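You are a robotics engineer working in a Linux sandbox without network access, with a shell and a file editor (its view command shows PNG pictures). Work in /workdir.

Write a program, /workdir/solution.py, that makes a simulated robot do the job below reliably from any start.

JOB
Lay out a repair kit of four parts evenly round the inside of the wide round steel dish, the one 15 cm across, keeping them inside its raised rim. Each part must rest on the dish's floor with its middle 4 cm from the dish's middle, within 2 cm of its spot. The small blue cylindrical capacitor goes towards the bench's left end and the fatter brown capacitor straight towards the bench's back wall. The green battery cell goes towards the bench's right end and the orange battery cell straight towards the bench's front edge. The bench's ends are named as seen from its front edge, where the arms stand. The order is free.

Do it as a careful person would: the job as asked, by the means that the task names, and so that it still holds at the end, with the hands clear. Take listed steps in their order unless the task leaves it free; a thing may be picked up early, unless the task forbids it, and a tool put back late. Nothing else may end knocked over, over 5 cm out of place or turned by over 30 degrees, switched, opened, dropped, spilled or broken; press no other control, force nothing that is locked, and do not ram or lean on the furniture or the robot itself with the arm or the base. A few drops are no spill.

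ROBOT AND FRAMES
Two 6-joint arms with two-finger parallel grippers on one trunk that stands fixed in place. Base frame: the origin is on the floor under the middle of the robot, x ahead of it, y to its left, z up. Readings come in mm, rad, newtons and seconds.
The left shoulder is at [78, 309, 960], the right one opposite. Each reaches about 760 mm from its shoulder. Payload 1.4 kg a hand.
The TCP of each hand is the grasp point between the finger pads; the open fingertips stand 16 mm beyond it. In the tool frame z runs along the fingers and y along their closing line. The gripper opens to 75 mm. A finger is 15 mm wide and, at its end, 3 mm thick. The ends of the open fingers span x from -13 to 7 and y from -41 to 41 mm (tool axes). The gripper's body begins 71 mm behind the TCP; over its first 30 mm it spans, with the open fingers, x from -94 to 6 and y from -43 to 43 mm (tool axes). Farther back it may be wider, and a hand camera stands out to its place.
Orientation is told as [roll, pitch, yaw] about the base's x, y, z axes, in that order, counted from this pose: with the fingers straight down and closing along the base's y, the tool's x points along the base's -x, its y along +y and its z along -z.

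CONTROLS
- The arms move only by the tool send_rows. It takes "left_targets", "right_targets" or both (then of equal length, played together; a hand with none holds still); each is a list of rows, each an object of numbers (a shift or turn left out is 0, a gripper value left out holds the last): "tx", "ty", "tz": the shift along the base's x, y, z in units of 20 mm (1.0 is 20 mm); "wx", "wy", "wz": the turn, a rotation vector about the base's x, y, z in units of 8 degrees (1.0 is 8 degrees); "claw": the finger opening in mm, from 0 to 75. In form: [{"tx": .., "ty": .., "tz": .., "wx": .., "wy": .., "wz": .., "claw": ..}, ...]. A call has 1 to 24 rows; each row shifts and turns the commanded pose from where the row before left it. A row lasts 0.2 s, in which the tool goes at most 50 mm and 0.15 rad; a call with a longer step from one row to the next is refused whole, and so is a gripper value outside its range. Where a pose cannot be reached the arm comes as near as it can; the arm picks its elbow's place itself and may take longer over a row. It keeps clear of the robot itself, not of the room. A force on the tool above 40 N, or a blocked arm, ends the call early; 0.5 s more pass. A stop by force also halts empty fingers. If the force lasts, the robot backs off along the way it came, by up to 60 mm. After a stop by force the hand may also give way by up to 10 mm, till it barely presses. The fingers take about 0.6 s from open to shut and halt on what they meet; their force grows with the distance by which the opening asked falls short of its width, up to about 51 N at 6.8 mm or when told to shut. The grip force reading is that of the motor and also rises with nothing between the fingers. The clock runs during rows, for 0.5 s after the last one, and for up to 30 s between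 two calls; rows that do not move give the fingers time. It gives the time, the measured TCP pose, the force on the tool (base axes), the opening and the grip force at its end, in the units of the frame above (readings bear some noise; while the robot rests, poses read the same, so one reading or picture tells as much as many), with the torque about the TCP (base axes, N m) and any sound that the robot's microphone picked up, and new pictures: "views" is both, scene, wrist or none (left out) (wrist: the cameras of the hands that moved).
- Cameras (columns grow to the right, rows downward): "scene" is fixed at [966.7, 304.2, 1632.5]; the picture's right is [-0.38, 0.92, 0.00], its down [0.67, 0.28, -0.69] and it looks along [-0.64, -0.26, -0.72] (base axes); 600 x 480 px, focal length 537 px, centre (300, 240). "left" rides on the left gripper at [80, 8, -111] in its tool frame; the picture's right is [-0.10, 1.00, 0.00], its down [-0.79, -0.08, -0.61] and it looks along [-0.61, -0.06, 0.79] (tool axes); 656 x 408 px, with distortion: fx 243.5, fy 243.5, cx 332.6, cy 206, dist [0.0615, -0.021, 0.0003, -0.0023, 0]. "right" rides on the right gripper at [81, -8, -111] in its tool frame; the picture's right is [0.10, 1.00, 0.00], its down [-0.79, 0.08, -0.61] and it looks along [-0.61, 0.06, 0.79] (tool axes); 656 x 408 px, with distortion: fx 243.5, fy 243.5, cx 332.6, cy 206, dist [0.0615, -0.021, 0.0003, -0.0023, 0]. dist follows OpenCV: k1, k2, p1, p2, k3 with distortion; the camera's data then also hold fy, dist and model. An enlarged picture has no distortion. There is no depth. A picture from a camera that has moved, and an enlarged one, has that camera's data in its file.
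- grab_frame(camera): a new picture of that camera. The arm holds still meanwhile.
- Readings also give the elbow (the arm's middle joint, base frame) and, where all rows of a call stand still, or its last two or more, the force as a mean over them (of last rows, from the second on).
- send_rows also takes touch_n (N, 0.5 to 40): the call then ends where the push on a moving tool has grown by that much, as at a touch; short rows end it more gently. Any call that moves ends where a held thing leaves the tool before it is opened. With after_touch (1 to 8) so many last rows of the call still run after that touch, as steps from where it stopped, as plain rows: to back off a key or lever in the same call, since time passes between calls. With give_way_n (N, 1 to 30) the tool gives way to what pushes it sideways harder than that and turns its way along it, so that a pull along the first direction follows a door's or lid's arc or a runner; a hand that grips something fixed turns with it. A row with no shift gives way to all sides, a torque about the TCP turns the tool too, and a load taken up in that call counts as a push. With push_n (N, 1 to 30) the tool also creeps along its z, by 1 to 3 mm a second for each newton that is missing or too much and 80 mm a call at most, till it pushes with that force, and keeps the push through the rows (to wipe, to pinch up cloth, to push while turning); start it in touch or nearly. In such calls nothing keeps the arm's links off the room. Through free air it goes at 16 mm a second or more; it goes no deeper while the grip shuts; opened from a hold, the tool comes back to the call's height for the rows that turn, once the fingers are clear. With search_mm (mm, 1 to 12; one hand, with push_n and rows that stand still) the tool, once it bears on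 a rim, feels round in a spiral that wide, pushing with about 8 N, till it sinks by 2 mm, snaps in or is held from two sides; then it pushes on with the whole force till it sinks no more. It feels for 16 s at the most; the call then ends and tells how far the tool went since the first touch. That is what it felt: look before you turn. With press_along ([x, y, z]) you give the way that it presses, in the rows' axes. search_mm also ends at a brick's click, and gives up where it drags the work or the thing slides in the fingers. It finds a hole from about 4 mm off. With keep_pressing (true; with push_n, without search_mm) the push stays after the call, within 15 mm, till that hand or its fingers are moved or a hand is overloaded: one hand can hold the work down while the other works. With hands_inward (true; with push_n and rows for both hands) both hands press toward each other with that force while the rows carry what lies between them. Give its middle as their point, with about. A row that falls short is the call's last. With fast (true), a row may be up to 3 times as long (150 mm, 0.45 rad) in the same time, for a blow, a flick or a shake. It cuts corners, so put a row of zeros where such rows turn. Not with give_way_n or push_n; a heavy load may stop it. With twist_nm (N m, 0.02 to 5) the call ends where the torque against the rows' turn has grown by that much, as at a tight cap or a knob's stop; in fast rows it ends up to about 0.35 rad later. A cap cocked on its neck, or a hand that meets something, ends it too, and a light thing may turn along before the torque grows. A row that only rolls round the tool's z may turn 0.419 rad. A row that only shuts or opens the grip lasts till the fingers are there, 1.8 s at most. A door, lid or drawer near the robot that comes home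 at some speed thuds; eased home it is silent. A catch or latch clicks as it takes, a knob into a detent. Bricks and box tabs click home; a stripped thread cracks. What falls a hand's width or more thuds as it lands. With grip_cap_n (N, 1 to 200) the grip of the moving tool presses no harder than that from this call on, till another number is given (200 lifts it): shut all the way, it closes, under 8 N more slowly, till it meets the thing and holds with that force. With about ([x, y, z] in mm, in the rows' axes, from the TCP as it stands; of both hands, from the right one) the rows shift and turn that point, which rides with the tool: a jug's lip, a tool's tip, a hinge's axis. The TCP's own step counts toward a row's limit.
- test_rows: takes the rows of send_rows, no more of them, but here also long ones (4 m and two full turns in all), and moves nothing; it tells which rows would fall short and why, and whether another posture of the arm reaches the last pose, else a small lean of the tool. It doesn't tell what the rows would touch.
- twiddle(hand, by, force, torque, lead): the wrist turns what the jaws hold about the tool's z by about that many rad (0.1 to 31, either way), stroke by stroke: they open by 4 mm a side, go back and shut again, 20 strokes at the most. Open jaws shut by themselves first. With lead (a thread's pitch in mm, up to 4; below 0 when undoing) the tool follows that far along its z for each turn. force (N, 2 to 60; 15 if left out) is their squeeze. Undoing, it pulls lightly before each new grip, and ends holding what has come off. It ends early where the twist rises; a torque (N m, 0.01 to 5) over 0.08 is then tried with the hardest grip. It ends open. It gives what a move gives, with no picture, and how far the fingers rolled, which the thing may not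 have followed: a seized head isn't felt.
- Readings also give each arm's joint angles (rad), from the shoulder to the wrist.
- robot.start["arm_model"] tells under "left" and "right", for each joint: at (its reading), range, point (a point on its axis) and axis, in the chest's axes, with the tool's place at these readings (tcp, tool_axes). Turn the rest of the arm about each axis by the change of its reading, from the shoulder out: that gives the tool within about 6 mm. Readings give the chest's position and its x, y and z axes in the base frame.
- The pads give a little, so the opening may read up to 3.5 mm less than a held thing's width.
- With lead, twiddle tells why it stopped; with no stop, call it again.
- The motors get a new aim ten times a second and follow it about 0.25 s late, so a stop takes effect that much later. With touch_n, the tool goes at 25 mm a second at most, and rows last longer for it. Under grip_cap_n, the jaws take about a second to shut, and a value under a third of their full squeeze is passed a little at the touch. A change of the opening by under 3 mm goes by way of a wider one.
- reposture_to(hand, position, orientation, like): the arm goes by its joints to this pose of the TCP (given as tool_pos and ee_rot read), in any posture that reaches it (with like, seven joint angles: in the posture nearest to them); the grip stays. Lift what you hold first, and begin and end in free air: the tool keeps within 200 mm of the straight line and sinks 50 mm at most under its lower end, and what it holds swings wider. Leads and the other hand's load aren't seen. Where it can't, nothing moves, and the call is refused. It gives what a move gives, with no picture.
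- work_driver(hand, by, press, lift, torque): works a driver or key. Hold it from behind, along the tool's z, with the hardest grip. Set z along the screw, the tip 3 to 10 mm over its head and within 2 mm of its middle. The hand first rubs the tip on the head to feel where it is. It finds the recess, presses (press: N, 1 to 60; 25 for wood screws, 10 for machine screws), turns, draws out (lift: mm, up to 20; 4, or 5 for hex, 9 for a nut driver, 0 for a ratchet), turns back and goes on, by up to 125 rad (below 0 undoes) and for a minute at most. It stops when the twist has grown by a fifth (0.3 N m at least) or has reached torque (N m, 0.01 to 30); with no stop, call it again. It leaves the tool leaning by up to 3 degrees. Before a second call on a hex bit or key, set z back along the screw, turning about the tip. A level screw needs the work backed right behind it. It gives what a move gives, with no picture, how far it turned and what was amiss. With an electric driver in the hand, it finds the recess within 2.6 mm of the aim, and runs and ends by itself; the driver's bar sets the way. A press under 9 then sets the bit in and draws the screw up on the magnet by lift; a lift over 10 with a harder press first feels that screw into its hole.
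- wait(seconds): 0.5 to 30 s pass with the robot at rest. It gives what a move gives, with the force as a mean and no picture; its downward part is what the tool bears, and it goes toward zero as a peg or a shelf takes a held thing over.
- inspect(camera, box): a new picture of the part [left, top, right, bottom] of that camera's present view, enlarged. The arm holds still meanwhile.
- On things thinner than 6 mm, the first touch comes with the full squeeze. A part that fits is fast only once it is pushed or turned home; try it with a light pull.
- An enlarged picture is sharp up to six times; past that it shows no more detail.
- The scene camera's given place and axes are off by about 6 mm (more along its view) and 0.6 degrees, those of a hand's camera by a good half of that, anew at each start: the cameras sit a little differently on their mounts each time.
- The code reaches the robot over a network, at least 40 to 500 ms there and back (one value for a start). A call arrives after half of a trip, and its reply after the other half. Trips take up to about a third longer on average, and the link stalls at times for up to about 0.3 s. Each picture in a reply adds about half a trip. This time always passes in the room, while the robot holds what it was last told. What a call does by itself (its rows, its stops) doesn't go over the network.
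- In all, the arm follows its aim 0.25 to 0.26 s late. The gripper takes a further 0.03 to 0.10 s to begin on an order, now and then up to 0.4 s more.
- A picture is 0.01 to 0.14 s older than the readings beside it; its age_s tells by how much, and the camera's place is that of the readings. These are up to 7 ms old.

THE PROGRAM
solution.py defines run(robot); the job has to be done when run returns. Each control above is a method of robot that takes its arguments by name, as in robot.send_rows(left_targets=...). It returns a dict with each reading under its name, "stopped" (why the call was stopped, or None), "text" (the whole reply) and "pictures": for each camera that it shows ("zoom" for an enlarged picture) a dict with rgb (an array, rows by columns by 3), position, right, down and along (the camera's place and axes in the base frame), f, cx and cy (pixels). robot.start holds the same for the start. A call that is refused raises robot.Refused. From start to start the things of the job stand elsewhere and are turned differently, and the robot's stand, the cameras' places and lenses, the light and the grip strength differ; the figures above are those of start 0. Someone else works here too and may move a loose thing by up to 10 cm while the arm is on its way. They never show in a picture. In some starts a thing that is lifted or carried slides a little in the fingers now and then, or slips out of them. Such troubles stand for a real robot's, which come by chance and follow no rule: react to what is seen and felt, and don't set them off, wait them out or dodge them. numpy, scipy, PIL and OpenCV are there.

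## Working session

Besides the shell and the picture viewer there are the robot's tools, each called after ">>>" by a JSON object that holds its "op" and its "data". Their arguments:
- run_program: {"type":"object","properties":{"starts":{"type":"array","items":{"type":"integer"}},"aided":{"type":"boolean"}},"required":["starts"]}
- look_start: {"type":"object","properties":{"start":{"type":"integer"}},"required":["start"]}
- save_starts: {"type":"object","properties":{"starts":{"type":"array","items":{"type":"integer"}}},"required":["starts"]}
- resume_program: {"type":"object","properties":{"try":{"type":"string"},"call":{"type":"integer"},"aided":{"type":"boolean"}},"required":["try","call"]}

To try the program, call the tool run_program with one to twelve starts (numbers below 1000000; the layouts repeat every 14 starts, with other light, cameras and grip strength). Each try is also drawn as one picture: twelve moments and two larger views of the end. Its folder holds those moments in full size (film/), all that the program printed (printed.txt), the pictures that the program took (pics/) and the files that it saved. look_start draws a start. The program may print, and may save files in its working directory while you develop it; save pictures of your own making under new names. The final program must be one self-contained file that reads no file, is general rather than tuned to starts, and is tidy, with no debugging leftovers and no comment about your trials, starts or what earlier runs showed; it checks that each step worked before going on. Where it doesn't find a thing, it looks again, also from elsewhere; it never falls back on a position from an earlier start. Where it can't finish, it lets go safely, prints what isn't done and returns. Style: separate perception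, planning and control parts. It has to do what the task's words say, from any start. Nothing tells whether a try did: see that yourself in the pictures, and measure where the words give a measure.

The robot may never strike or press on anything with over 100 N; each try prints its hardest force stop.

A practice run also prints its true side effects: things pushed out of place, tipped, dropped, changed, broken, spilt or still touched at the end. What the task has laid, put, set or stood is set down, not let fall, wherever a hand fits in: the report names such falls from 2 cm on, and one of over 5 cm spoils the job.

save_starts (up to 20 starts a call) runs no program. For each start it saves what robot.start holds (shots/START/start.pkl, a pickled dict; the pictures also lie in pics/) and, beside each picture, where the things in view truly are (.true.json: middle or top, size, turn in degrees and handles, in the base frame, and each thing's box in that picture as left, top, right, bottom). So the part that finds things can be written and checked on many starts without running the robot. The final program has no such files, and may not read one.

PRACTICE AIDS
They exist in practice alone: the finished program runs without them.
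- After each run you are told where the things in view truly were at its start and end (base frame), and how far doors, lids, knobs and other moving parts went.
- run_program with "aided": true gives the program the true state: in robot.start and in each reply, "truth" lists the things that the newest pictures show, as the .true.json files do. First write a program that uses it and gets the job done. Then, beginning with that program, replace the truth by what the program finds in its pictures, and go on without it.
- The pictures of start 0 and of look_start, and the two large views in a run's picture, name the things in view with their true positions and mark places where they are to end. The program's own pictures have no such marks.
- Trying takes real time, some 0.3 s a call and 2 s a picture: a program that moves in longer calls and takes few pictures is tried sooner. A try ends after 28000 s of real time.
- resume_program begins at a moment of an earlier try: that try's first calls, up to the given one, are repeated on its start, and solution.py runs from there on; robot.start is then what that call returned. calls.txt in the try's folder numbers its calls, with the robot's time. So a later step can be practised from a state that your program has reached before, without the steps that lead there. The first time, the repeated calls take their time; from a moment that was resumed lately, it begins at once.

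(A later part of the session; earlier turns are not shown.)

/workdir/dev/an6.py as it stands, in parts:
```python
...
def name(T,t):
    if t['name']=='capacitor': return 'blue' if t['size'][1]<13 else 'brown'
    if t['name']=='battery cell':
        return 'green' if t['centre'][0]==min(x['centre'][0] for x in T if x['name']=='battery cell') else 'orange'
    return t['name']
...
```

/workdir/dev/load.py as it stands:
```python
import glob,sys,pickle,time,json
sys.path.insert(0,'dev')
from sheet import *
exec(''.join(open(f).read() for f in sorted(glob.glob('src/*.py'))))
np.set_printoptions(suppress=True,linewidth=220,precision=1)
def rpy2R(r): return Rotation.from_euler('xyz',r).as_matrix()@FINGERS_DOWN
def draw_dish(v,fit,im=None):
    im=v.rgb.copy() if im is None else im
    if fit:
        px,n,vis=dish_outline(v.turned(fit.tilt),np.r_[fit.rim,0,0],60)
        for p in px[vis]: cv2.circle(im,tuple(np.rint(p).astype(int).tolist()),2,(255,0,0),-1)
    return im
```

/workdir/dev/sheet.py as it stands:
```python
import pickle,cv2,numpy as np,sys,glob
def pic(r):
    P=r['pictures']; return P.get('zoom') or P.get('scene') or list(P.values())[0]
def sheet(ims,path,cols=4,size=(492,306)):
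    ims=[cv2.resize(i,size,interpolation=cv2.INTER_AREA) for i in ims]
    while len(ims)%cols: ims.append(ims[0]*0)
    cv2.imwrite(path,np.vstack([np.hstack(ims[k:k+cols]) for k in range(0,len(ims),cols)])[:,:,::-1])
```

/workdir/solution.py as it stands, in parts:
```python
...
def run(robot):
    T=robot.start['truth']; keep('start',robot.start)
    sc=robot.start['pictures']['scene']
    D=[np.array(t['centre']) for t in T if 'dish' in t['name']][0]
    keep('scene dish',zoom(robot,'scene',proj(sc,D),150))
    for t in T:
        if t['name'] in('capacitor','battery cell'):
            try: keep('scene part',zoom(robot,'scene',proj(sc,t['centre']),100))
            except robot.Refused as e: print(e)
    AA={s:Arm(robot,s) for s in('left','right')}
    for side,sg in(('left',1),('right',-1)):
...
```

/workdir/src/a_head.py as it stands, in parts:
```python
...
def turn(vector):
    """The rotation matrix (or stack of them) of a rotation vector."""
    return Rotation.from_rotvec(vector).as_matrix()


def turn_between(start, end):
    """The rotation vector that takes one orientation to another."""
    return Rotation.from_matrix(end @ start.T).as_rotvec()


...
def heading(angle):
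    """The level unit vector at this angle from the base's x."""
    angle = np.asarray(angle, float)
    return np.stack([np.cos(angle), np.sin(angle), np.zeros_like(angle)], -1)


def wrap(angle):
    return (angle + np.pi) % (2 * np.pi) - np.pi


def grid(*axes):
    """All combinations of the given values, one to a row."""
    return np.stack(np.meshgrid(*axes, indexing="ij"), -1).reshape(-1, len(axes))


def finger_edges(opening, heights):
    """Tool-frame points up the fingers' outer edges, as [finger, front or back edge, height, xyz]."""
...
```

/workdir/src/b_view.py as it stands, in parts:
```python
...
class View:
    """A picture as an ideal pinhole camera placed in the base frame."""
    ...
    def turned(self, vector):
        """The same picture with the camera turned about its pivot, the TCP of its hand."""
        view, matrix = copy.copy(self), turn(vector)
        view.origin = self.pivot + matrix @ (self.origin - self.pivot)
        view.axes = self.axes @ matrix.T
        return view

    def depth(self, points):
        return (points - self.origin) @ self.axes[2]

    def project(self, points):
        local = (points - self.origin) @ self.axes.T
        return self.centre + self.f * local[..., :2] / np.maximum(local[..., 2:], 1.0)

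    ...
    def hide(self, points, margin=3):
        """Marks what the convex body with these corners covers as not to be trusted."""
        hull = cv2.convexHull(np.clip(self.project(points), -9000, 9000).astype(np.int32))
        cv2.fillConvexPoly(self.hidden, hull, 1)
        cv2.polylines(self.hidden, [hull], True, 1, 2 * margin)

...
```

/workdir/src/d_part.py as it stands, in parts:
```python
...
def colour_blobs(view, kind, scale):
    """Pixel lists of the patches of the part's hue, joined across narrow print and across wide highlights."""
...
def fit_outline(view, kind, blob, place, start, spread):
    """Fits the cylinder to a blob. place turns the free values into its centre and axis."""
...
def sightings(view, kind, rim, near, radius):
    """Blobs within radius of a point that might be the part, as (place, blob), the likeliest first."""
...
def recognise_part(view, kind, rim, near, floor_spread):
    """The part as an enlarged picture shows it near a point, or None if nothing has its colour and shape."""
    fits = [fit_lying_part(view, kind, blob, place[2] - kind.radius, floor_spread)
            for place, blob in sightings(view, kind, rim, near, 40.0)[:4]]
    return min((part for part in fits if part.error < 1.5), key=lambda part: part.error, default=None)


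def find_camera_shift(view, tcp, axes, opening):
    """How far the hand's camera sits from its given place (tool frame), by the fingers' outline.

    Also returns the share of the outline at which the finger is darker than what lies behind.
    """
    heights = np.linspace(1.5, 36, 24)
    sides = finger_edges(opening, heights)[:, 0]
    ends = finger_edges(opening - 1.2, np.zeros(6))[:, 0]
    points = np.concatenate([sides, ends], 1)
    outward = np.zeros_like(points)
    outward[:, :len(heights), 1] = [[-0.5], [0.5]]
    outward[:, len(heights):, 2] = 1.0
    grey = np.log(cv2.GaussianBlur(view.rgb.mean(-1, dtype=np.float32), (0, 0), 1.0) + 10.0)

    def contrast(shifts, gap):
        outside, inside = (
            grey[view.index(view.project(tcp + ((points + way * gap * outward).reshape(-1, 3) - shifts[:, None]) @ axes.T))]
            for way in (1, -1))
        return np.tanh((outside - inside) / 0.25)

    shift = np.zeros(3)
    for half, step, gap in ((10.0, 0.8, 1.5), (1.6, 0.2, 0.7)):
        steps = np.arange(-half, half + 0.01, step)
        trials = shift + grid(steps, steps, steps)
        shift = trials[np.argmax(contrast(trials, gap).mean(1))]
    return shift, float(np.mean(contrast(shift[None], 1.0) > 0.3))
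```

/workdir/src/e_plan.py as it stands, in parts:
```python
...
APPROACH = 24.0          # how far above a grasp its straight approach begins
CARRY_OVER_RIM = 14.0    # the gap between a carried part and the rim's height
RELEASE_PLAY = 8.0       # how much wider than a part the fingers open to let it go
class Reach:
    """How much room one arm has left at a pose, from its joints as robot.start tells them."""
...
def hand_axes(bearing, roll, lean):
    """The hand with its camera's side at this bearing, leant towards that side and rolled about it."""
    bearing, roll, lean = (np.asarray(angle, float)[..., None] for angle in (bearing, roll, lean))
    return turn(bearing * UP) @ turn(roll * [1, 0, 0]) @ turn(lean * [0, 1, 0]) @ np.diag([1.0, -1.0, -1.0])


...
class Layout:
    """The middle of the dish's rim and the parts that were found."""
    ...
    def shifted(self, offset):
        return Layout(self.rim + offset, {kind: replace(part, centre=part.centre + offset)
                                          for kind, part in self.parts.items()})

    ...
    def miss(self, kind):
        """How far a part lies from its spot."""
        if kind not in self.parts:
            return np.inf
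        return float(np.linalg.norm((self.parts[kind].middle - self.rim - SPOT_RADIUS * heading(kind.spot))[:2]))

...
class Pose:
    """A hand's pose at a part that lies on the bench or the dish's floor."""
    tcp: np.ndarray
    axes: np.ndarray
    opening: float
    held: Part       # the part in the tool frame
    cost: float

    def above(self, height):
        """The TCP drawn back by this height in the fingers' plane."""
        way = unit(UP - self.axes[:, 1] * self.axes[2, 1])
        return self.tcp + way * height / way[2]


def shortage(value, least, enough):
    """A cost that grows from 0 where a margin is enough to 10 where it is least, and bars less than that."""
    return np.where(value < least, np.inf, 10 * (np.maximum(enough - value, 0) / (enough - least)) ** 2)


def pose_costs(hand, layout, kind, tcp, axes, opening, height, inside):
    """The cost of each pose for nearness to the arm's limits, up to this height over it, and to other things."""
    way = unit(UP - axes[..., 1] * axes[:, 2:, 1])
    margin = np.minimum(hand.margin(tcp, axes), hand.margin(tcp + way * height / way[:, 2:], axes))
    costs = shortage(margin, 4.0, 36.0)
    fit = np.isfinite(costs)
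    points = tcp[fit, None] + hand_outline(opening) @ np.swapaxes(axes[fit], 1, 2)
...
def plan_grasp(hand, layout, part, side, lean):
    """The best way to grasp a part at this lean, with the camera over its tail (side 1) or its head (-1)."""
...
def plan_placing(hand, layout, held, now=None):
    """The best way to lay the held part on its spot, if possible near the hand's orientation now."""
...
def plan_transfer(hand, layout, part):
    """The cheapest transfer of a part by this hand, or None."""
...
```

```bash
cd /workdir; python - <<'E'
s=open('src/d_part.py').read()
s=s.replace('''def find_camera_shift''','''def recognise_held_part(view, tcp, axes, held):
    """The part between the fingers, in the tool frame, starting from where it is thought to sit; or None."""
    def place(values):
        return tcp + axes @ (held.centre + values[:3]), axes @ turn([0.0, values[3], 0.0]) @ held.axis

    centre = place(np.zeros(4))[0]
    scale = view.f / view.depth(centre)
    fits = [fit_outline(view, held.kind, blob, place, np.zeros(4), np.array([12.0, 1.0, 8.0, 0.3]))
            for blob in colour_blobs(view, held.kind, scale)
            if len(blob) > 60 * scale ** 2 and np.linalg.norm(blob.mean(0) - view.project(centre)) < 22 * scale]
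    best = min((part for part in fits if part.error < 1.5), key=lambda part: part.error, default=None)
    return best and replace(held, centre=(best.centre - tcp) @ axes, axis=best.axis @ axes, error=best.error)


def find_camera_shift''')
s=s.replace('''        return np.tanh((outside - inside) / 0.25)
''','''        darker = np.tanh((outside - inside) / 0.25)
        return np.maximum(darker, -0.5 * darker)
''')
s=s.replace("Also returns the share of the outline at which the finger is darker than what lies behind.","Also returns the share of the outline at which the finger stands out from what lies behind.")
open('src/d_part.py','w').write(s)
E
cat > src/f_control.py <<'E'
# ---------------------------------------------------------------------------
# Control
# ---------------------------------------------------------------------------

ROW_SHIFT, ROW_TURN, ROWS_PER_CALL = 20.0, np.radians(8), 24
GRIP_FORCE = 25.0
HOVER = 65.0             # how far above a part the hand takes its first look
LOOK_OPENING = 60.0


class Trouble(Exception):
    """A step didn't work out."""


class Eye:
    """A camera, and what can be found with it."""

    floor_spread, tilt_spread = 3.0, 0.0

    def __init__(self, robot, name):
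        self.robot, self.name = robot, name
        self.frame = View(robot.start["pictures"][name])

    def view(self, picture):
        return View(picture)

    def look(self):
        return self.view(self.robot.grab_frame(camera=self.name)["pictures"][self.name])

    def zoom(self, point, width):
        """An enlarged picture about this many mm wide round a point."""
        frame = self.frame
        half = frame.size / 2 * np.clip(width * frame.f / max(frame.depth(point), 1.0) / frame.size[0], 0.1, 0.9)
        middle = np.clip(frame.project(point), half, frame.size - half)
        box = np.r_[middle - half, middle + half].astype(int).tolist()
        return self.view(self.robot.inspect(camera=self.name, box=box)["pictures"]["zoom"])

    def check_part(self, kind, rim, place):
        """The part if a close look shows it at about this place, or None."""
        return recognise_part(self.zoom(place, 120.0), kind, rim, place, self.floor_spread)

    def find_part(self, view, kind, rim, near, radius):
        """Looks closely at the likeliest sightings of a part in a wide picture until one is it."""
        tried = []
        for place, _ in sightings(view, kind, rim, near, radius):
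            if len(tried) < 5 and all(np.linalg.norm(place - other) > 20 for other in tried):
                tried.append(place)
                part = self.check_part(kind, rim, place)
                if part:
                    return part
        return None


class Hand(Eye):
    """One arm with its gripper and camera. Its places are in the terms of its own readings."""

    floor_spread, tilt_spread = 10.0, np.radians(8.1)

    def __init__(self, robot, side):
        super().__init__(robot, side)
        self.reach = Reach(robot.start, side)
        self.tilt = np.zeros(3)            # turns the orientation that is read into the true one
        self.camera_shift = np.zeros(3)    # from the camera's given place to its true one, tool frame
        self.offset = np.zeros(3)          # from the scene camera's places to this arm's
        self.calibrated = False
        self.held = None
        self.mount = None
        self.read(robot.start)

    def read(self, reply):
        self.tcp = np.array(reply[f"{self.name}_tool_pos"], float)
        self.read_axes = Rotation.from_euler("xyz", reply[f"{self.name}_ee_rot"]).as_matrix() @ FINGERS_DOWN
        self.opening = reply[f"{self.name}_opening"]
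        if self.mount is None:
            self.mount = np.vstack([self.frame.origin - self.tcp, self.frame.axes]) @ self.read_axes
        camera = self.mount @ self.axes.T
        self.frame.origin, self.frame.axes = self.tcp + camera[0], camera[1:]

    @property
    def axes(self):
        return turn(self.tilt) @ self.read_axes

    def margin(self, tcp, axes):
        return self.reach.margin(tcp, turn(-self.tilt) @ axes)

    def view(self, picture):
        """The picture with what is known of the camera's errors put right, and the gripper masked."""
        view = View(picture)
        view.origin, view.pivot = view.origin + self.read_axes @ self.camera_shift, self.tcp
        view = view.turned(self.tilt)
        for outer, inner in zip(finger_edges(self.opening, [0, 78]), finger_edges(self.opening, [0, 78])):
            inner[..., 1] = np.sign(inner[..., 1]) * self.opening / 2
            view.hide(self.tcp + np.vstack([outer, inner]).reshape(-1, 3) @ self.axes.T)
        view.hide(self.tcp + grid([-94, 10], [-65, 65], [-100, -62]) @ self.axes.T)
        return view

    def send(self, path, opening=None, still=0, **options):
        """Moves through poses, each a row's time after the last or as soon as a row's limits allow."""
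        rows, tcp, axes = [], self.tcp, self.axes
        for next_tcp, next_axes in path:
            shift, swing = next_tcp - tcp, turn(-self.tilt) @ turn_between(axes, next_axes)
            count = int(max(np.linalg.norm(shift) / 45, np.linalg.norm(swing) / 0.145)) + 1
            values = np.r_[shift / ROW_SHIFT, swing / ROW_TURN] / count
            rows += [dict(zip(("tx", "ty", "tz", "wx", "wy", "wz"), values.tolist())) for _ in range(count)]
            tcp, axes = next_tcp, next_axes
        rows += [{"tx": 0.0} for _ in range(still)]
        if opening is not None:
            rows[0]["claw"] = float(opening)
        for first in range(0, len(rows), ROWS_PER_CALL):
            reply = self.robot.send_rows(**{f"{self.name}_targets": rows[first:first + ROWS_PER_CALL]}, **options)
            self.read(reply)
            if self.held and self.opening < 2 * self.held.kind.radius - 6:
                name, self.held = self.held.kind.name, None
                raise Trouble(f"the {name} left the fingers")
            if reply["stopped"]:
                raise Trouble(f"the {self.name} arm was stopped: {reply['stopped']}")

    def within_reach(self, tcp, axes):
        """The nearest place towards the arm's foot at which the hand can have this orientation."""
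        places = tcp + np.outer(np.arange(0, 200, 4), heading(self.reach.bearing(tcp)))
        margins = self.margin(places, np.repeat(axes[None], len(places), 0))
        return places[np.argmax(np.minimum(margins, 4.0))]

    def travel(self, tcp, axes, opening=None, pace=35.0):
        """Goes smoothly through free air, turning the way round that the wrist allows."""
        ends = np.array([self.tcp, tcp])
        bearings = np.array([np.arctan2(pose[1, 1], pose[0, 1]) + np.pi / 2 for pose in (self.axes, axes)])
        twists = wrap(bearings - [self.reach.bearing(end) for end in ends])
        first, last = turn(-np.outer(bearings, UP)) @ np.array([self.axes, axes])
        swing = turn_between(first, last)
        angle = abs(twists[1] - twists[0]) + np.linalg.norm(swing)
        count = int(1.5 * max(np.linalg.norm(ends[1] - ends[0]) / pace, angle / 0.14)) + 1
        path = []
        for share in (1 - np.cos(np.linspace(0, np.pi, count + 1)[1:])) / 2:
            place = ends[0] + share * (ends[1] - ends[0])
            bearing = self.reach.bearing(place) + twists[0] + share * (twists[1] - twists[0])
            pose = turn(bearing * UP) @ turn(share * swing) @ first
            path.append((self.within_reach(place, pose), pose))
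        self.send(path, opening)

    def shift(self, tcp, pace=12.0):
        """Moves straight to a place without turning."""
        count = int(np.linalg.norm(tcp - self.tcp) / pace) + 1
        self.send([(self.tcp + share * (tcp - self.tcp), self.axes) for share in np.linspace(0, 1, count + 1)[1:]])

    def rise(self, height):
        """Draws the hand back in its fingers' plane until it has risen to this height."""
        for _ in range(4):
            if self.tcp[2] > height - 3:
                return
            place = Pose(self.tcp, self.axes).above(height + 3 - self.tcp[2])
            self.shift(self.within_reach(place, self.axes))

    def lower(self, pose, height):
        """Sinks along a pose's approach to about this height over it, keeping to the line."""
        for _ in range(4):
            now = self.tcp[2] - pose.tcp[2]
            if now < height + 4 and np.linalg.norm(pose.above(now) - self.tcp) < 1.5:
                return
            self.shift(pose.above(min(now, height)), pace=8.0)

    def touch_down(self, pose):
        """Sinks in small steps until the hand stops following; returns how far above the pose that is."""
        pressed = 0.0
        for _ in range(24):
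            height = self.tcp[2] - pose.tcp[2]
            if pressed >= (5.0 if height < 5 else 14.0) or height < -14:
                break
            step = np.clip(height - 6, 3.0, 7.0)
            self.shift(pose.above(height - step))
            sunk = height - (self.tcp[2] - pose.tcp[2])
            pressed = pressed + step - sunk if sunk < 0.35 * step else 0.0
        self.shift(self.tcp + UP * pressed)
        return self.tcp[2] - pose.tcp[2]

    def grip(self, held):
        """Shuts the fingers on a part and checks that they stopped at its width."""
        self.send([], 0.0, still=4, grip_cap_n=GRIP_FORCE)
        if not -5.0 < self.opening - 2 * held.kind.radius < 2.0:
            raise Trouble(f"the fingers shut to {self.opening:.0f} mm, which isn't the {held.kind.name}'s width")
        self.held = held

    def release(self):
        """Opens just wide enough to free the part, a little at a time."""
        width, self.held = 2 * self.held.kind.radius, None
        for play in (RELEASE_PLAY / 3, RELEASE_PLAY):
            self.send([], width + play, still=2)

    def check_hold(self):
        """Looks how the part now sits between the fingers."""
        view = self.zoom(self.tcp + self.axes @ self.held.middle, 110.0)
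        self.held = recognise_held_part(view, self.tcp, self.axes, self.held) or self.held

    def calibrate_camera(self):
        """Finds the camera's true place by the open fingers; tells whether they stood out clearly."""
        view = self.zoom(self.tcp + self.axes @ (TIP - 8 * UP), 110.0)
        shift, support = find_camera_shift(view, self.tcp, self.axes, self.opening)
        if support > 0.7:
            self.camera_shift = self.camera_shift + shift
        return support > 0.7

    def find_dish(self, guess, spread):
        """The middle of the dish's rim, or None. The dish stands level, which also gives the hand's true tilt."""
        view = self.look()
        if self.held:
            spine = self.tcp + self.held.spine(2)[0] @ self.axes.T
            view.hide((spine[:, None] + grid([-8, 8], [-8, 8], [-8, 8])).reshape(-1, 3))
        fit = find_dish(view, guess, spread, self.tilt_spread)
        if fit is None or fit.support < 0.66:
            fit = find_dish(view, guess, (130.0, 130.0, spread[2]), self.tilt_spread / 2)
        if fit is None or fit.support < 0.66:
            return None
        self.tilt = Rotation.from_matrix(turn(fit.tilt) @ turn(self.tilt)).as_rotvec()
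        return fit.rim

    def park(self, far=False):
        """Takes the hand up and to its own side, out of the scene camera's way."""
        outward = np.sign(self.reach.foot[1]) * (np.radians(85) if far else np.radians(40))
        place = self.reach.foot * [1, 1, 0] + 215 * heading(outward) + UP * (BENCH_Z + 165)
        if np.linalg.norm(place - self.tcp) > 25:
            self.travel(place, hand_axes(outward + np.pi, 0.0, np.radians(10)))


E
cat > src/g_job.py <<'E'
class Job:
    """Survey, choose a part, move it, and survey again until all four lie on their spots."""

    ROUNDS, GOOD_ENOUGH = 12, 13.0

    def __init__(self, robot):
        self.scene = Eye(robot, "scene")
        self.hands = [Hand(robot, "left"), Hand(robot, "right")]
        self.layout = None

    def run(self):
        for _ in range(self.ROUNDS):
            self.survey()
            waiting = [kind for kind in KIT if self.layout.miss(kind) > self.GOOD_ENOUGH]
            if not waiting:
                print("All four parts lie on their spots.")
                return
            hand, part = self.choose(waiting)
            try:
                self.transfer(hand, part.kind)
            except Trouble as trouble:
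                print("Trying again:", trouble)
                if hand.held:
                    raise
                hand.rise(self.layout.rim[2] + hand.offset[2] + 40)

    def survey(self):
        for hand in self.hands:
            hand.park()
        view = self.scene.look()
        fit = self.layout and find_dish(view, self.layout.rim, (20.0, 20.0, 10.0), 0.0)
        if not fit or fit.support < 0.7:
            middle = np.array([np.mean(WORK_X), np.mean(WORK_Y), BENCH_Z + RIM_HEIGHT])
            fit = find_dish(view, middle, (np.ptp(WORK_X) / 2, np.ptp(WORK_Y) / 2, BENCH_Z_SPREAD), 0.0)
        close = self.scene.zoom(fit.rim, 230.0)
        rim = find_dish(close, fit.rim, (12.0, 12.0, 20.0), 0.0).rim
        parts = {}
        for kind in KIT:
            part = self.scene.find_part(view, kind, rim, rim, 900.0)
            if part:
                parts[kind] = part
        self.layout = Layout(rim, parts)

    def choose(self, waiting):
        options = []
        for hand in self.hands:
            layout = self.layout.shifted(hand.offset)
            for kind in waiting:
                plan = kind in layout.parts and plan_transfer(hand, layout, layout.parts[kind])
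                if plan:
                    options.append((plan.cost, hand, layout.parts[kind]))
        return min(options, key=lambda option: option[0])[1:]

    def calibrate(self, hand):
        """Measures a hand's tilt and offset on the dish, and its camera's place on its fingers."""
        rim, camera_known = self.layout.rim, False
        for swing, height in ((0.0, 85.0), (0.5, 100.0), (-0.5, 100.0)):
            hand.travel(rim + UP * height, hand_axes(hand.reach.bearing(rim) + swing, 0.0, np.radians(22)), LOOK_OPENING)
            camera_known = camera_known or hand.calibrate_camera()
            seen = hand.find_dish(rim, (30.0, 30.0, 30.0))
            if seen is not None:
                moved = np.linalg.norm((seen - rim)[:2]) > 35
                hand.offset = (seen - rim) * (UP if moved else 1)
                self.layout.rim = seen - hand.offset
                hand.calibrated = True
                if camera_known:
                    return
        if not hand.calibrated:
            raise Trouble(f"the {hand.name} hand's camera doesn't find the dish")

    def transfer(self, hand, kind):
        if not hand.calibrated:
            self.calibrate(hand)
        layout = self.layout.shifted(hand.offset)
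        grasp = self.approach(hand, layout, kind)
        self.pick(hand, layout, grasp)
        self.place(hand, layout)

    def approach(self, hand, layout, kind):
        """Hovers over the part until the hand's camera shows it where the plan has it."""
        for _ in range(4):
            part = layout.parts[kind]
            plan = plan_transfer(hand, layout, part)
            if not plan:
                raise Trouble(f"the {hand.name} hand has no way to take the {kind.name}")
            hand.travel(plan.grasp.above(HOVER), plan.grasp.axes, plan.grasp.opening)
            seen = hand.find_part(hand.look(), kind, layout.rim, part.centre, 160.0)
            if not seen:
                raise Trouble(f"the {hand.name} hand's camera doesn't find the {kind.name}")
            layout.parts[kind] = seen
            side = plan.side * np.sign(seen.axis @ part.axis)
            if np.linalg.norm((seen.centre - part.centre)[:2]) < 25 and abs(seen.axis @ part.axis) > 0.95:
                grasp = plan_grasp(hand, layout, seen, side, plan.lean)
                if grasp.cost < plan.grasp.cost + 6:
                    return grasp
        raise Trouble(f"the {kind.name} isn't twice in the same place")

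    def pick(self, hand, layout, grasp):
        kind = grasp.held.kind
        for _ in range(5):
            hand.travel(grasp.above(min(APPROACH + 2, hand.tcp[2] - grasp.tcp[2])), grasp.axes, grasp.opening, pace=12.0)
            seen = hand.check_part(kind, layout.rim, grasp.tcp + grasp.axes @ grasp.held.centre)
            if not seen:
                raise Trouble(f"the {kind.name} isn't under the fingers any more")
            grasp = grasp.aimed_at(seen)
            aside = np.abs((grasp.above(hand.tcp[2] - grasp.tcp[2]) - hand.tcp) @ hand.axes)
            if aside[1] < 2.5 and aside[0] < 5 and np.linalg.norm(turn_between(hand.axes, grasp.axes)) < 0.05:
                break
        else:
            raise Trouble(f"the hand doesn't come to rest over the {kind.name}")
        grasp = grasp.turned_to(hand.axes)
        hand.lower(grasp, 16.0)
        height = hand.touch_down(grasp)
        if height > 8:
            raise Trouble(f"the fingers met something {height:.0f} mm above the grasp")
        hand.grip(grasp.held)
        hand.rise(hand.tcp[2] + 15)
        hand.check_hold()

    def place(self, hand, layout):
        kind, carry = hand.held.kind, FLOOR_DEPTH + CARRY_OVER_RIM
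        placing = plan_placing(hand, layout, hand.held)
        hand.rise(placing.above(carry)[2])
        for _ in range(5):
            if not np.isfinite(placing.cost):
                raise Trouble(f"the {hand.name} hand has no way to lay the {kind.name} down")
            hand.travel(placing.above(carry), placing.axes, pace=25.0)
            rim = hand.find_dish(layout.rim, (20.0, 20.0, 16.0))
            if rim is None:
                raise Trouble(f"the {hand.name} hand's camera doesn't find the dish")
            layout = layout.shifted(rim - layout.rim)
            hand.check_hold()
            placing = plan_placing(hand, layout, hand.held, hand.axes)
            aside = np.linalg.norm(placing.above(hand.tcp[2] - placing.tcp[2]) - hand.tcp)
            if np.isfinite(placing.cost) and aside < 12 and np.linalg.norm(turn_between(hand.axes, placing.axes)) < 0.1:
                break
        hand.travel(placing.above(min(carry - 8, hand.tcp[2] - placing.tcp[2])), placing.axes, pace=12.0)
        placing = placing.turned_to(hand.axes)
        hand.lower(placing, 16.0)
        height = hand.touch_down(placing)
        if height > 10:
            raise Trouble(f"the {kind.name} met something {height:.0f} mm above the dish's floor")
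        hand.release()
        hand.rise(hand.tcp[2] + carry + 10)


def run(robot):
    Job(robot).run()
E
python - <<'E'
s=open('/workdir/src/e_plan.py').read()
s=s.replace('''    opening: float
    held: Part       # the part in the tool frame
    cost: float
''','''    opening: float = 0.0
    held: Part = None       # the part in the tool frame
    cost: float = 0.0
''')
s=s.replace('''        return self.tcp + way * height / way[2]

''','''        return self.tcp + way * height / way[2]

    def turned_to(self, axes):
        """The pose with this orientation that leaves the part's centre where it is."""
        return replace(self, tcp=self.tcp + (self.axes - axes) @ self.held.centre, axes=axes)

    def aimed_at(self, part):
        """The same grasp for the part as it has now been seen."""
        old = self.axes @ self.held.axis
        new = part.axis * np.sign(part.axis @ old)
        axes = turn(UP * np.arctan2(np.cross(old, new)[2], old @ new)) @ self.axes
        return replace(self, tcp=part.centre - axes @ self.held.centre, axes=axes)

''',1)
open('/workdir/src/e_plan.py','w').write(s)
E
cat > dev/hook.py <<'E'


# ---- development hooks ----
import pickle as _pickle, traceback as _tb, time as _time
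np.set_printoptions(suppress=True, linewidth=220, precision=1)
_LOG, _OUT, _T = [], [], [0.0]
def _note(*a): _OUT.append('%d t%.0f ' % (len(_LOG), _T[0]) + ' '.join(str(x) for x in a))
def _pack(r):
    r = dict(r); r['pictures'] = {k: {**p, 'rgb': cv2.imencode('.png', np.ascontiguousarray(p['rgb']))[1]} for k, p in (r.get('pictures') or {}).items()}
    return r
class _Rec:
    def __init__(s, robot):
        s._r = robot; s.start = robot.start; s.Refused = robot.Refused
    def __getattr__(s, name):
        def call(**kw):
            r = getattr(s._r, name)(**kw); _LOG.append((name, kw, _pack(r))); _T[0] = r.get('time_s', _T[0])
            if r.get('stopped'): _note('STOPPED', r['stopped'])
            for line in r['text'].splitlines():
                if 'sound' in line or 'heard' in line or 'short' in line: _note('TEXT', line[:200])
            return r
        return call
def _fmt(x):
    if isinstance(x, Part): return '<%s %s ax%s e%.2f %d>' % (x.kind.name[:3], x.centre, np.round(x.axis, 2).tolist(), x.error, x.tail_sure)
    if isinstance(x, DishFit): return '<dish %s tilt%s s%.2f>' % (x.rim, np.degrees(x.tilt), x.support)
    if isinstance(x, Pose): return '<pose %s %s o%.0f c%.1f>' % (x.tcp, _ang(x.axes), x.opening, x.cost)
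    if isinstance(x, (float, np.floating)): return '%.2f' % x
    if isinstance(x, tuple): return ' '.join(map(_fmt, x))
    return str(x)
def _ang(R):
    z, x, y = Rotation.from_matrix(R @ np.diag([1., -1, -1])).as_euler('ZXY', degrees=True); return np.array([z, x, y]).round()
def _trace(owner, name, extra=None):
    f = owner[name] if isinstance(owner, dict) else getattr(owner, name)
    def g(*a, **k):
        r = f(*a, **k); _note(name, _fmt(r) if r is not None else '', extra(*a) if extra else ''); return r
    if isinstance(owner, dict): owner[name] = g
    else: setattr(owner, name, g)
_hs = lambda h, *a: '| %s %s %s o%.1f' % (h.name, h.tcp, _ang(h.axes), h.opening)
for _n in ('find_dish', 'recognise_part', 'recognise_held_part', 'find_camera_shift'): _trace(globals(), _n)
for _n in ('travel', 'rise', 'lower', 'touch_down', 'grip', 'release'): _trace(Hand, _n, _hs)
_trace(Job, 'approach')
_trace(Job, 'survey', lambda j: j.layout and ' '.join('%s %.0f' % (k.name[:3], j.layout.miss(k)) for k in KIT))
_run = run
def run(robot):
    t0 = _time.process_time()
    try: _run(_Rec(robot))
    except Exception: _note(_tb.format_exc()); print(_tb.format_exc()[-400:])
    print('calls', len(_LOG), 'time', _T[0], 'cpu %.0f' % (_time.process_time() - t0))
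    open('notes.txt', 'w').write('\n'.join(_OUT) + '\n')
    _pickle.dump((_pack(robot.start), _LOG), open('log.pkl', 'wb'))
E
cat > dev/build.sh <<'E'
#!/bin/bash
cd /workdir
if [ "$1" = final ]; then cat src/*.py > solution.py; else cat src/*.py dev/hook.py > solution.py; fi
python -c "import ast;ast.parse(open('solution.py').read())" && wc -l solution.py
E
chmod +x dev/build.sh; dev/build.sh
python - <<'E'
exec(open('/workdir/dev/load.py').read())
for b,r,l in ((1,0,.3),(2.5,.2,.4),(-2,-.3,.5)):
    R=hand_axes(b,r,l); print(b,wrap(np.arctan2(R[1,1],R[0,1])+np.pi/2), R[:,0],R[:,2])
E
```

```text
1119 solution.py
1 1.0 [ 0.5  0.8 -0.3] [-0.2 -0.2 -1. ]
2.5 2.5 [-0.8  0.5 -0.4] [ 0.2 -0.4 -0.9]
-2 -2.0 [-0.5 -0.7 -0.5] [-0.   0.5 -0.8]
```

>>> {"op": "run_program", "data": {"starts": [0], "aided": true}}

```text
start 0: the program ran to its end; ended at 128 s after 95 calls; force stops 0; side effects: cell is still touched; picture: runs/006_start0/film.png
truly, at the start (base frame, mm): capacitor middle [480.0, 373.0, 856.0], turned -90.0 degrees; steel parts dish middle [469.0, -108.0, 871.0], turned -90.0 degrees; capacitor middle [517.0, 297.0, 858.0], turned -90.0 degrees; battery cell middle [481.0, -326.0, 857.0], turned -90.0 degrees; battery cell middle [545.0, -325.0, 857.0], turned -90.0 degrees; windowed chip middle [653.0, 478.0, 859.0], turned -92.0 degrees; spare memory chip middle [652.0, 535.0, 858.0], turned -95.0 degrees; blue wiping cloth middle [474.0, 778.0, 851.0]; tester socket lever middle [685.0, 389.0, 901.0], turned to 0.0 degrees (shut 0.0, open 85.0); chip tray middle [672.0, 500.0, 854.0], turned -90.0 degrees; red test probe middle [634.0, -366.0, 856.0], turned -90.0 degrees; windowed chip middle [691.0, 478.0, 859.0], turned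 -87.0 degrees
truly, at the end (base frame, mm): capacitor middle [480.0, 373.0, 856.0], turned -90.0 degrees; steel parts dish middle [469.0, -108.0, 871.0], turned -90.0 degrees; capacitor middle [517.0, 297.0, 858.0], turned -90.0 degrees; battery cell middle [468.0, -147.0, 871.0], turned -179.0 degrees; battery cell middle [541.0, -326.0, 922.0], turned -90.0 degrees; red test probe middle [634.0, -366.0, 856.0], turned -90.0 degrees; red banana plug middle [666.0, -345.0, 855.0], turned 63.0 degrees; black test probe middle [706.0, -366.0, 856.0], turned -90.0 degrees; black banana plug middle [738.0, -345.0, 855.0], turned 82.0 degrees; brass wool tip cleaner middle [795.0, -372.0, 864.0], turned -90.0 degrees; sound chip middle [755.0, -93.0, 861.0], turned -90.0 degrees; red test lead middle [654.0, -622.0, 852.0]; soldering iron middle [874.0, -450.0, 892.0], turned -90.0 degrees; processor chip middle [722.0, -26.0, 861.0], turned -90.0 degrees; soldering iron cord middle [802.0, -557.0, 858.0]; reading glasses middle [894.0, -295.0, 858.0], turned -102.0 degrees
truly, parts that move: tester socket lever turns from 0 (shut) to 85 (open) degrees: 0 at the start, 0 to 0 on the way, 0 at the end; colour trimmer turns from 0 (shut) to 240 (open) degrees: 40 at the start, 40 to 40 on the way, 40 at the end
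Trying again: the fingers met something 10 mm above the grasp
Trying again: the right hand has no way to lay the orange cell down
olution.py", line 942, in run
    self.transfer(hand, part.kind)
    ~~~~~~~~~~~~~^^^^^^^^^^^^^^^^^
  File "solution.py", line 999, in transfer
    self.place(hand, layout)
    ~~~~~~~~~~^^^^^^^^^^^^^^
  File "solution.py", line 1048, in place
    raise Trouble(f"the {hand.name} hand has no way to lay the {kind.name} down")
<run_path>.Trouble: the right hand has no way to lay the orange cell down

calls 95 time 128.4 cpu 26
```

```bash
cd /workdir; cut -c1-200 runs/006_start0/notes.txt
```

```text
1 t3 travel  | left [ 225.7  437.4 1014.8] [-141.    0.   10.] o74.9
2 t6 travel  | right [ 222.  -437.  1013.7] [140.   0.   9.] o75.1
3 t6 find_dish <dish [ 466.3 -113.2  901.1] tilt[ 0. -0. -0.] s0.98> 
4 t6 find_dish <dish [ 462.3 -116.4  895.7] tilt[ 0. -0. -0.] s0.96> 
5 t6 recognise_part <blu [473.9 373.4 858.1] ax[0.0, -1.0, -0.0] e0.23 1> 
6 t6 recognise_part <bro [508.9 297.4 856.7] ax[0.01, -1.0, -0.0] e0.26 1> 
7 t6 recognise_part <gre [ 473.2 -330.9  861. ] ax[-0.0, -1.0, 0.0] e0.11 1> 
8 t6 recognise_part <ora [ 537.8 -329.   861.7] ax[-0.0, -1.0, 0.0] e0.15 1> 
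8 t6 survey  blu 444 bro 408 gre 179 ora 245
9 t21 travel  | right [ 464.6 -119.7  984.3] [-156.   -0.   23.] o59.8
10 t21 find_camera_shift [-0.4 -5.4  1. ] 1.00 
11 t21 find_dish <dish [ 470.9 -100.1  895.3] tilt[-1.1 -0.2 -0. ] s0.76> 
12 t29 travel  | right [ 480.3 -318.1  935.9] [-90.   1.  20.] o29.1
14 t29 recognise_part <gre [ 482.1 -320.5  853.3] ax[-0.03, -1.0, 0.0] e0.11 1> 
14 t29 approach <pose [ 481.9 -327.4  863.7] [-92.   0.  20.] o29 c0.0> 
15 t32 travel  | right [ 485.2 -327.9  893.5] [-91.   0.  20.] o29.1
16 t32 recognise_part <gre [ 481.6 -319.2  853.1] ax[-0.03, -1.0, 0.0] e0.15 1> 
17 t34 travel  | right [ 480.5 -327.   884.4] [-91.  -1.  20.] o29.1
18 t34 recognise_part <gre [ 481.3 -318.7  853.2] ax[-0.03, -1.0, 0.0] e0.16 1> 
19 t35 lower  | right [ 482.6 -326.5  882. ] [-91.  -0.  20.] o29.1
25 t41 touch_down 4.86 | right [ 482.1 -325.6  868.4] [-91.   0.  20.] o28.7
26 t43 grip  | right [ 483.9 -325.8  868.1] [-91.   1.  20.] o13.6
28 t45 rise  | right [ 475.4 -325.4  883.4] [-92.  -2.  20.] o13.6
29 t45 recognise_held_part <gre [-2.7 -0.2 15.9] ax[0.93, 0.0, -0.36] e0.22 1> 
30 t47 rise  | right [ 478.2 -324.9  934.3] [-92.  -2.  20.] o13.6
31 t52 travel  | right [ 466.5 -140.4  938. ] [-180.    1.   22.] o13.6
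32 t52 find_dish <dish [ 469.9 -104.2  893.3] tilt[-1.8  0.9 -0. ] s0.90> 
33 t52 recognise_held_part <gre [-1.   0.6 13.2] ax[0.93, 0.0, -0.36] e0.86 1> 
34 t55 travel  | right [ 469.2 -142.4  918.7] [180.   1.  21.] o13.6
35 t57 lower  | right [ 468.6 -144.9  900.5] [179.   1.  21.] o13.6
43 t64 touch_down 1.04 | right [ 469.2 -144.3  883.4] [180.   0.  22.] o13.6
45 t66 release  | right [ 469.4 -145.4  883.4] [180.   0.  22.] o22.5
47 t69 rise  | right [ 463.9 -147.7  940.1] [180.   1.  20.] o22.5
48 t73 travel  | right [ 224.6 -434.3 1021.8] [140.  -1.  11.] o22.5
49 t73 find_dish <dish [ 465.9 -113.6  900.6] tilt[ 0. -0. -0.] s0.98> 
50 t73 find_dish <dish [ 462.3 -116.5  895.6] tilt[ 0. -0. -0.] s0.95> 
51 t73 recognise_part <blu [473.8 373.4 857.9] ax[0.0, -1.0, -0.0] e0.23 1> 
52 t73 recognise_part <bro [508.9 297.4 856.6] ax[0.01, -1.0, -0.0] e0.26 1> 
53 t73 recognise_part <gre [ 461.7 -157.9  870.7] ax[-1.0, -0.02, 0.0] e0.15 1> 
54 t73 recognise_part <ora [ 537.6 -329.2  861.5] ax[-0.0, -1.0, 0.0] e0.15 1> 
54 t73 survey  blu 444 bro 408 gre 5 ora 246
55 t84 travel  | right [ 542.4 -316.5  942.3] [90. -3. 20.] o29.6
57 t84 recognise_part <ora [ 550.2 -322.3  860.1] ax[-0.01, -1.0, 0.0] e0.06 1> 
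57 t84 approach <pose [ 549.6 -323.4  871.3] [89. -3. 20.] o29 c0.8> 
58 t87 travel  | right [ 549.5 -321.   900.3] [89. -4. 20.] o29.6
59 t87 recognise_part <ora [ 548.4 -323.2  859.4] ax[-0.02, -1.0, 0.0] e0.08 1> 
60 t88 travel  | right [ 544.5 -324.   890.7] [89. -2. 20.] o29.6
61 t88 recognise_part <ora [ 547.8 -322.3  859.7] ax[-0.01, -1.0, 0.0] e0.29 1> 
62 t90 lower  | right [ 546.2 -324.   890.8] [89. -3. 20.] o29.6
66 t93 touch_down 10.29 | right [ 548.3 -323.4  881.2] [89. -3. 20.] o29.6
67 t95 rise  | right [ 546.  -323.5  936.3] [89. -3. 20.] o29.6
68 t100 travel  | right [ 227.  -441.6 1011.8] [140.   1.  11.] o29.6
69 t100 find_dish <dish [ 465.9 -113.6  900.6] tilt[ 0. -0. -0.] s0.98> 
70 t100 find_dish <dish [ 462.3 -116.5  895.7] tilt[ 0. -0. -0.] s0.94> 
71 t100 recognise_part <blu [473.8 373.4 858. ] ax[0.0, -1.0, -0.0] e0.23 1> 
72 t100 recognise_part <bro [509.  297.4 856.8] ax[0.01, -1.0, -0.0] e0.26 1> 
73 t100 recognise_part <gre [ 461.7 -157.9  870.7] ax[-1.0, -0.02, 0.0] e0.15 1> 
74 t100 recognise_part <ora [ 537.7 -329.1  861.5] ax[-0.0, -1.0, 0.0] e0.15 1> 
74 t100 survey  blu 444 bro 408 gre 5 ora 245
75 t110 travel  | right [ 538.5 -313.3  940.7] [91. -4. 19.] o29.6
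77 t110 recognise_part <ora [ 549.6 -322.3  860.3] ax[-0.01, -1.0, 0.0] e0.07 1> 
77 t110 approach <pose [ 549.  -323.4  871.5] [89. -3. 20.] o29 c0.7> 
78 t112 travel  | right [ 549.5 -319.   900.6] [89. -3. 20.] o29.6
79 t112 recognise_part <ora [ 548.4 -322.9  859.7] ax[-0.02, -1.0, 0.0] e0.07 1> 
80 t114 travel  | right [ 546.4 -324.6  893.8] [89. -3. 20.] o29.6
81 t114 recognise_part <ora [ 548.4 -322.7  859.6] ax[-0.02, -1.0, 0.0] e0.08 1> 
82 t115 lower  | right [ 546.8 -324.4  886.5] [89. -3. 20.] o29.6
90 t122 touch_down -2.26 | right [ 547.8 -323.9  868.5] [88. -3. 20.] o29.6
91 t124 grip  | right [ 545.9 -324.3  868.2] [88. -2. 20.] o13.5
93 t126 rise  | right [ 543.4 -323.9  884.6] [88. -2. 20.] o13.5
94 t126 recognise_held_part <ora [9.8 1.8 2.4] ax[-0.25, 0.0, -0.97] e0.81 1> 
95 t128 rise  | right [ 543.4 -323.7  933.4] [88. -3. 20.] o13.5
95 t128 Traceback (most recent call last):
  File "solution.py", line 1115, in run
    try: _run(_Rec(robot))
         ~~~~^^^^^^^^^^^^^
  File "solution.py", line 1070, in run
    Job(robot).run()
    ~~~~~~~~~~~~~~^^
  File "solution.py", line 942, in run
    self.transfer(hand, part.kind)
    ~~~~~~~~~~~~~^^^^^^^^^^^^^^^^^
  File "solution.py", line 999, in transfer
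    self.place(hand, layout)
    ~~~~~~~~~~^^^^^^^^^^^^^^
  File "solution.py", line 1048, in place
    raise Trouble(f"the {hand.name} hand has no way to lay the {kind.name} down")
<run_path>.Trouble: the right hand has no way to lay the orange cell down
```

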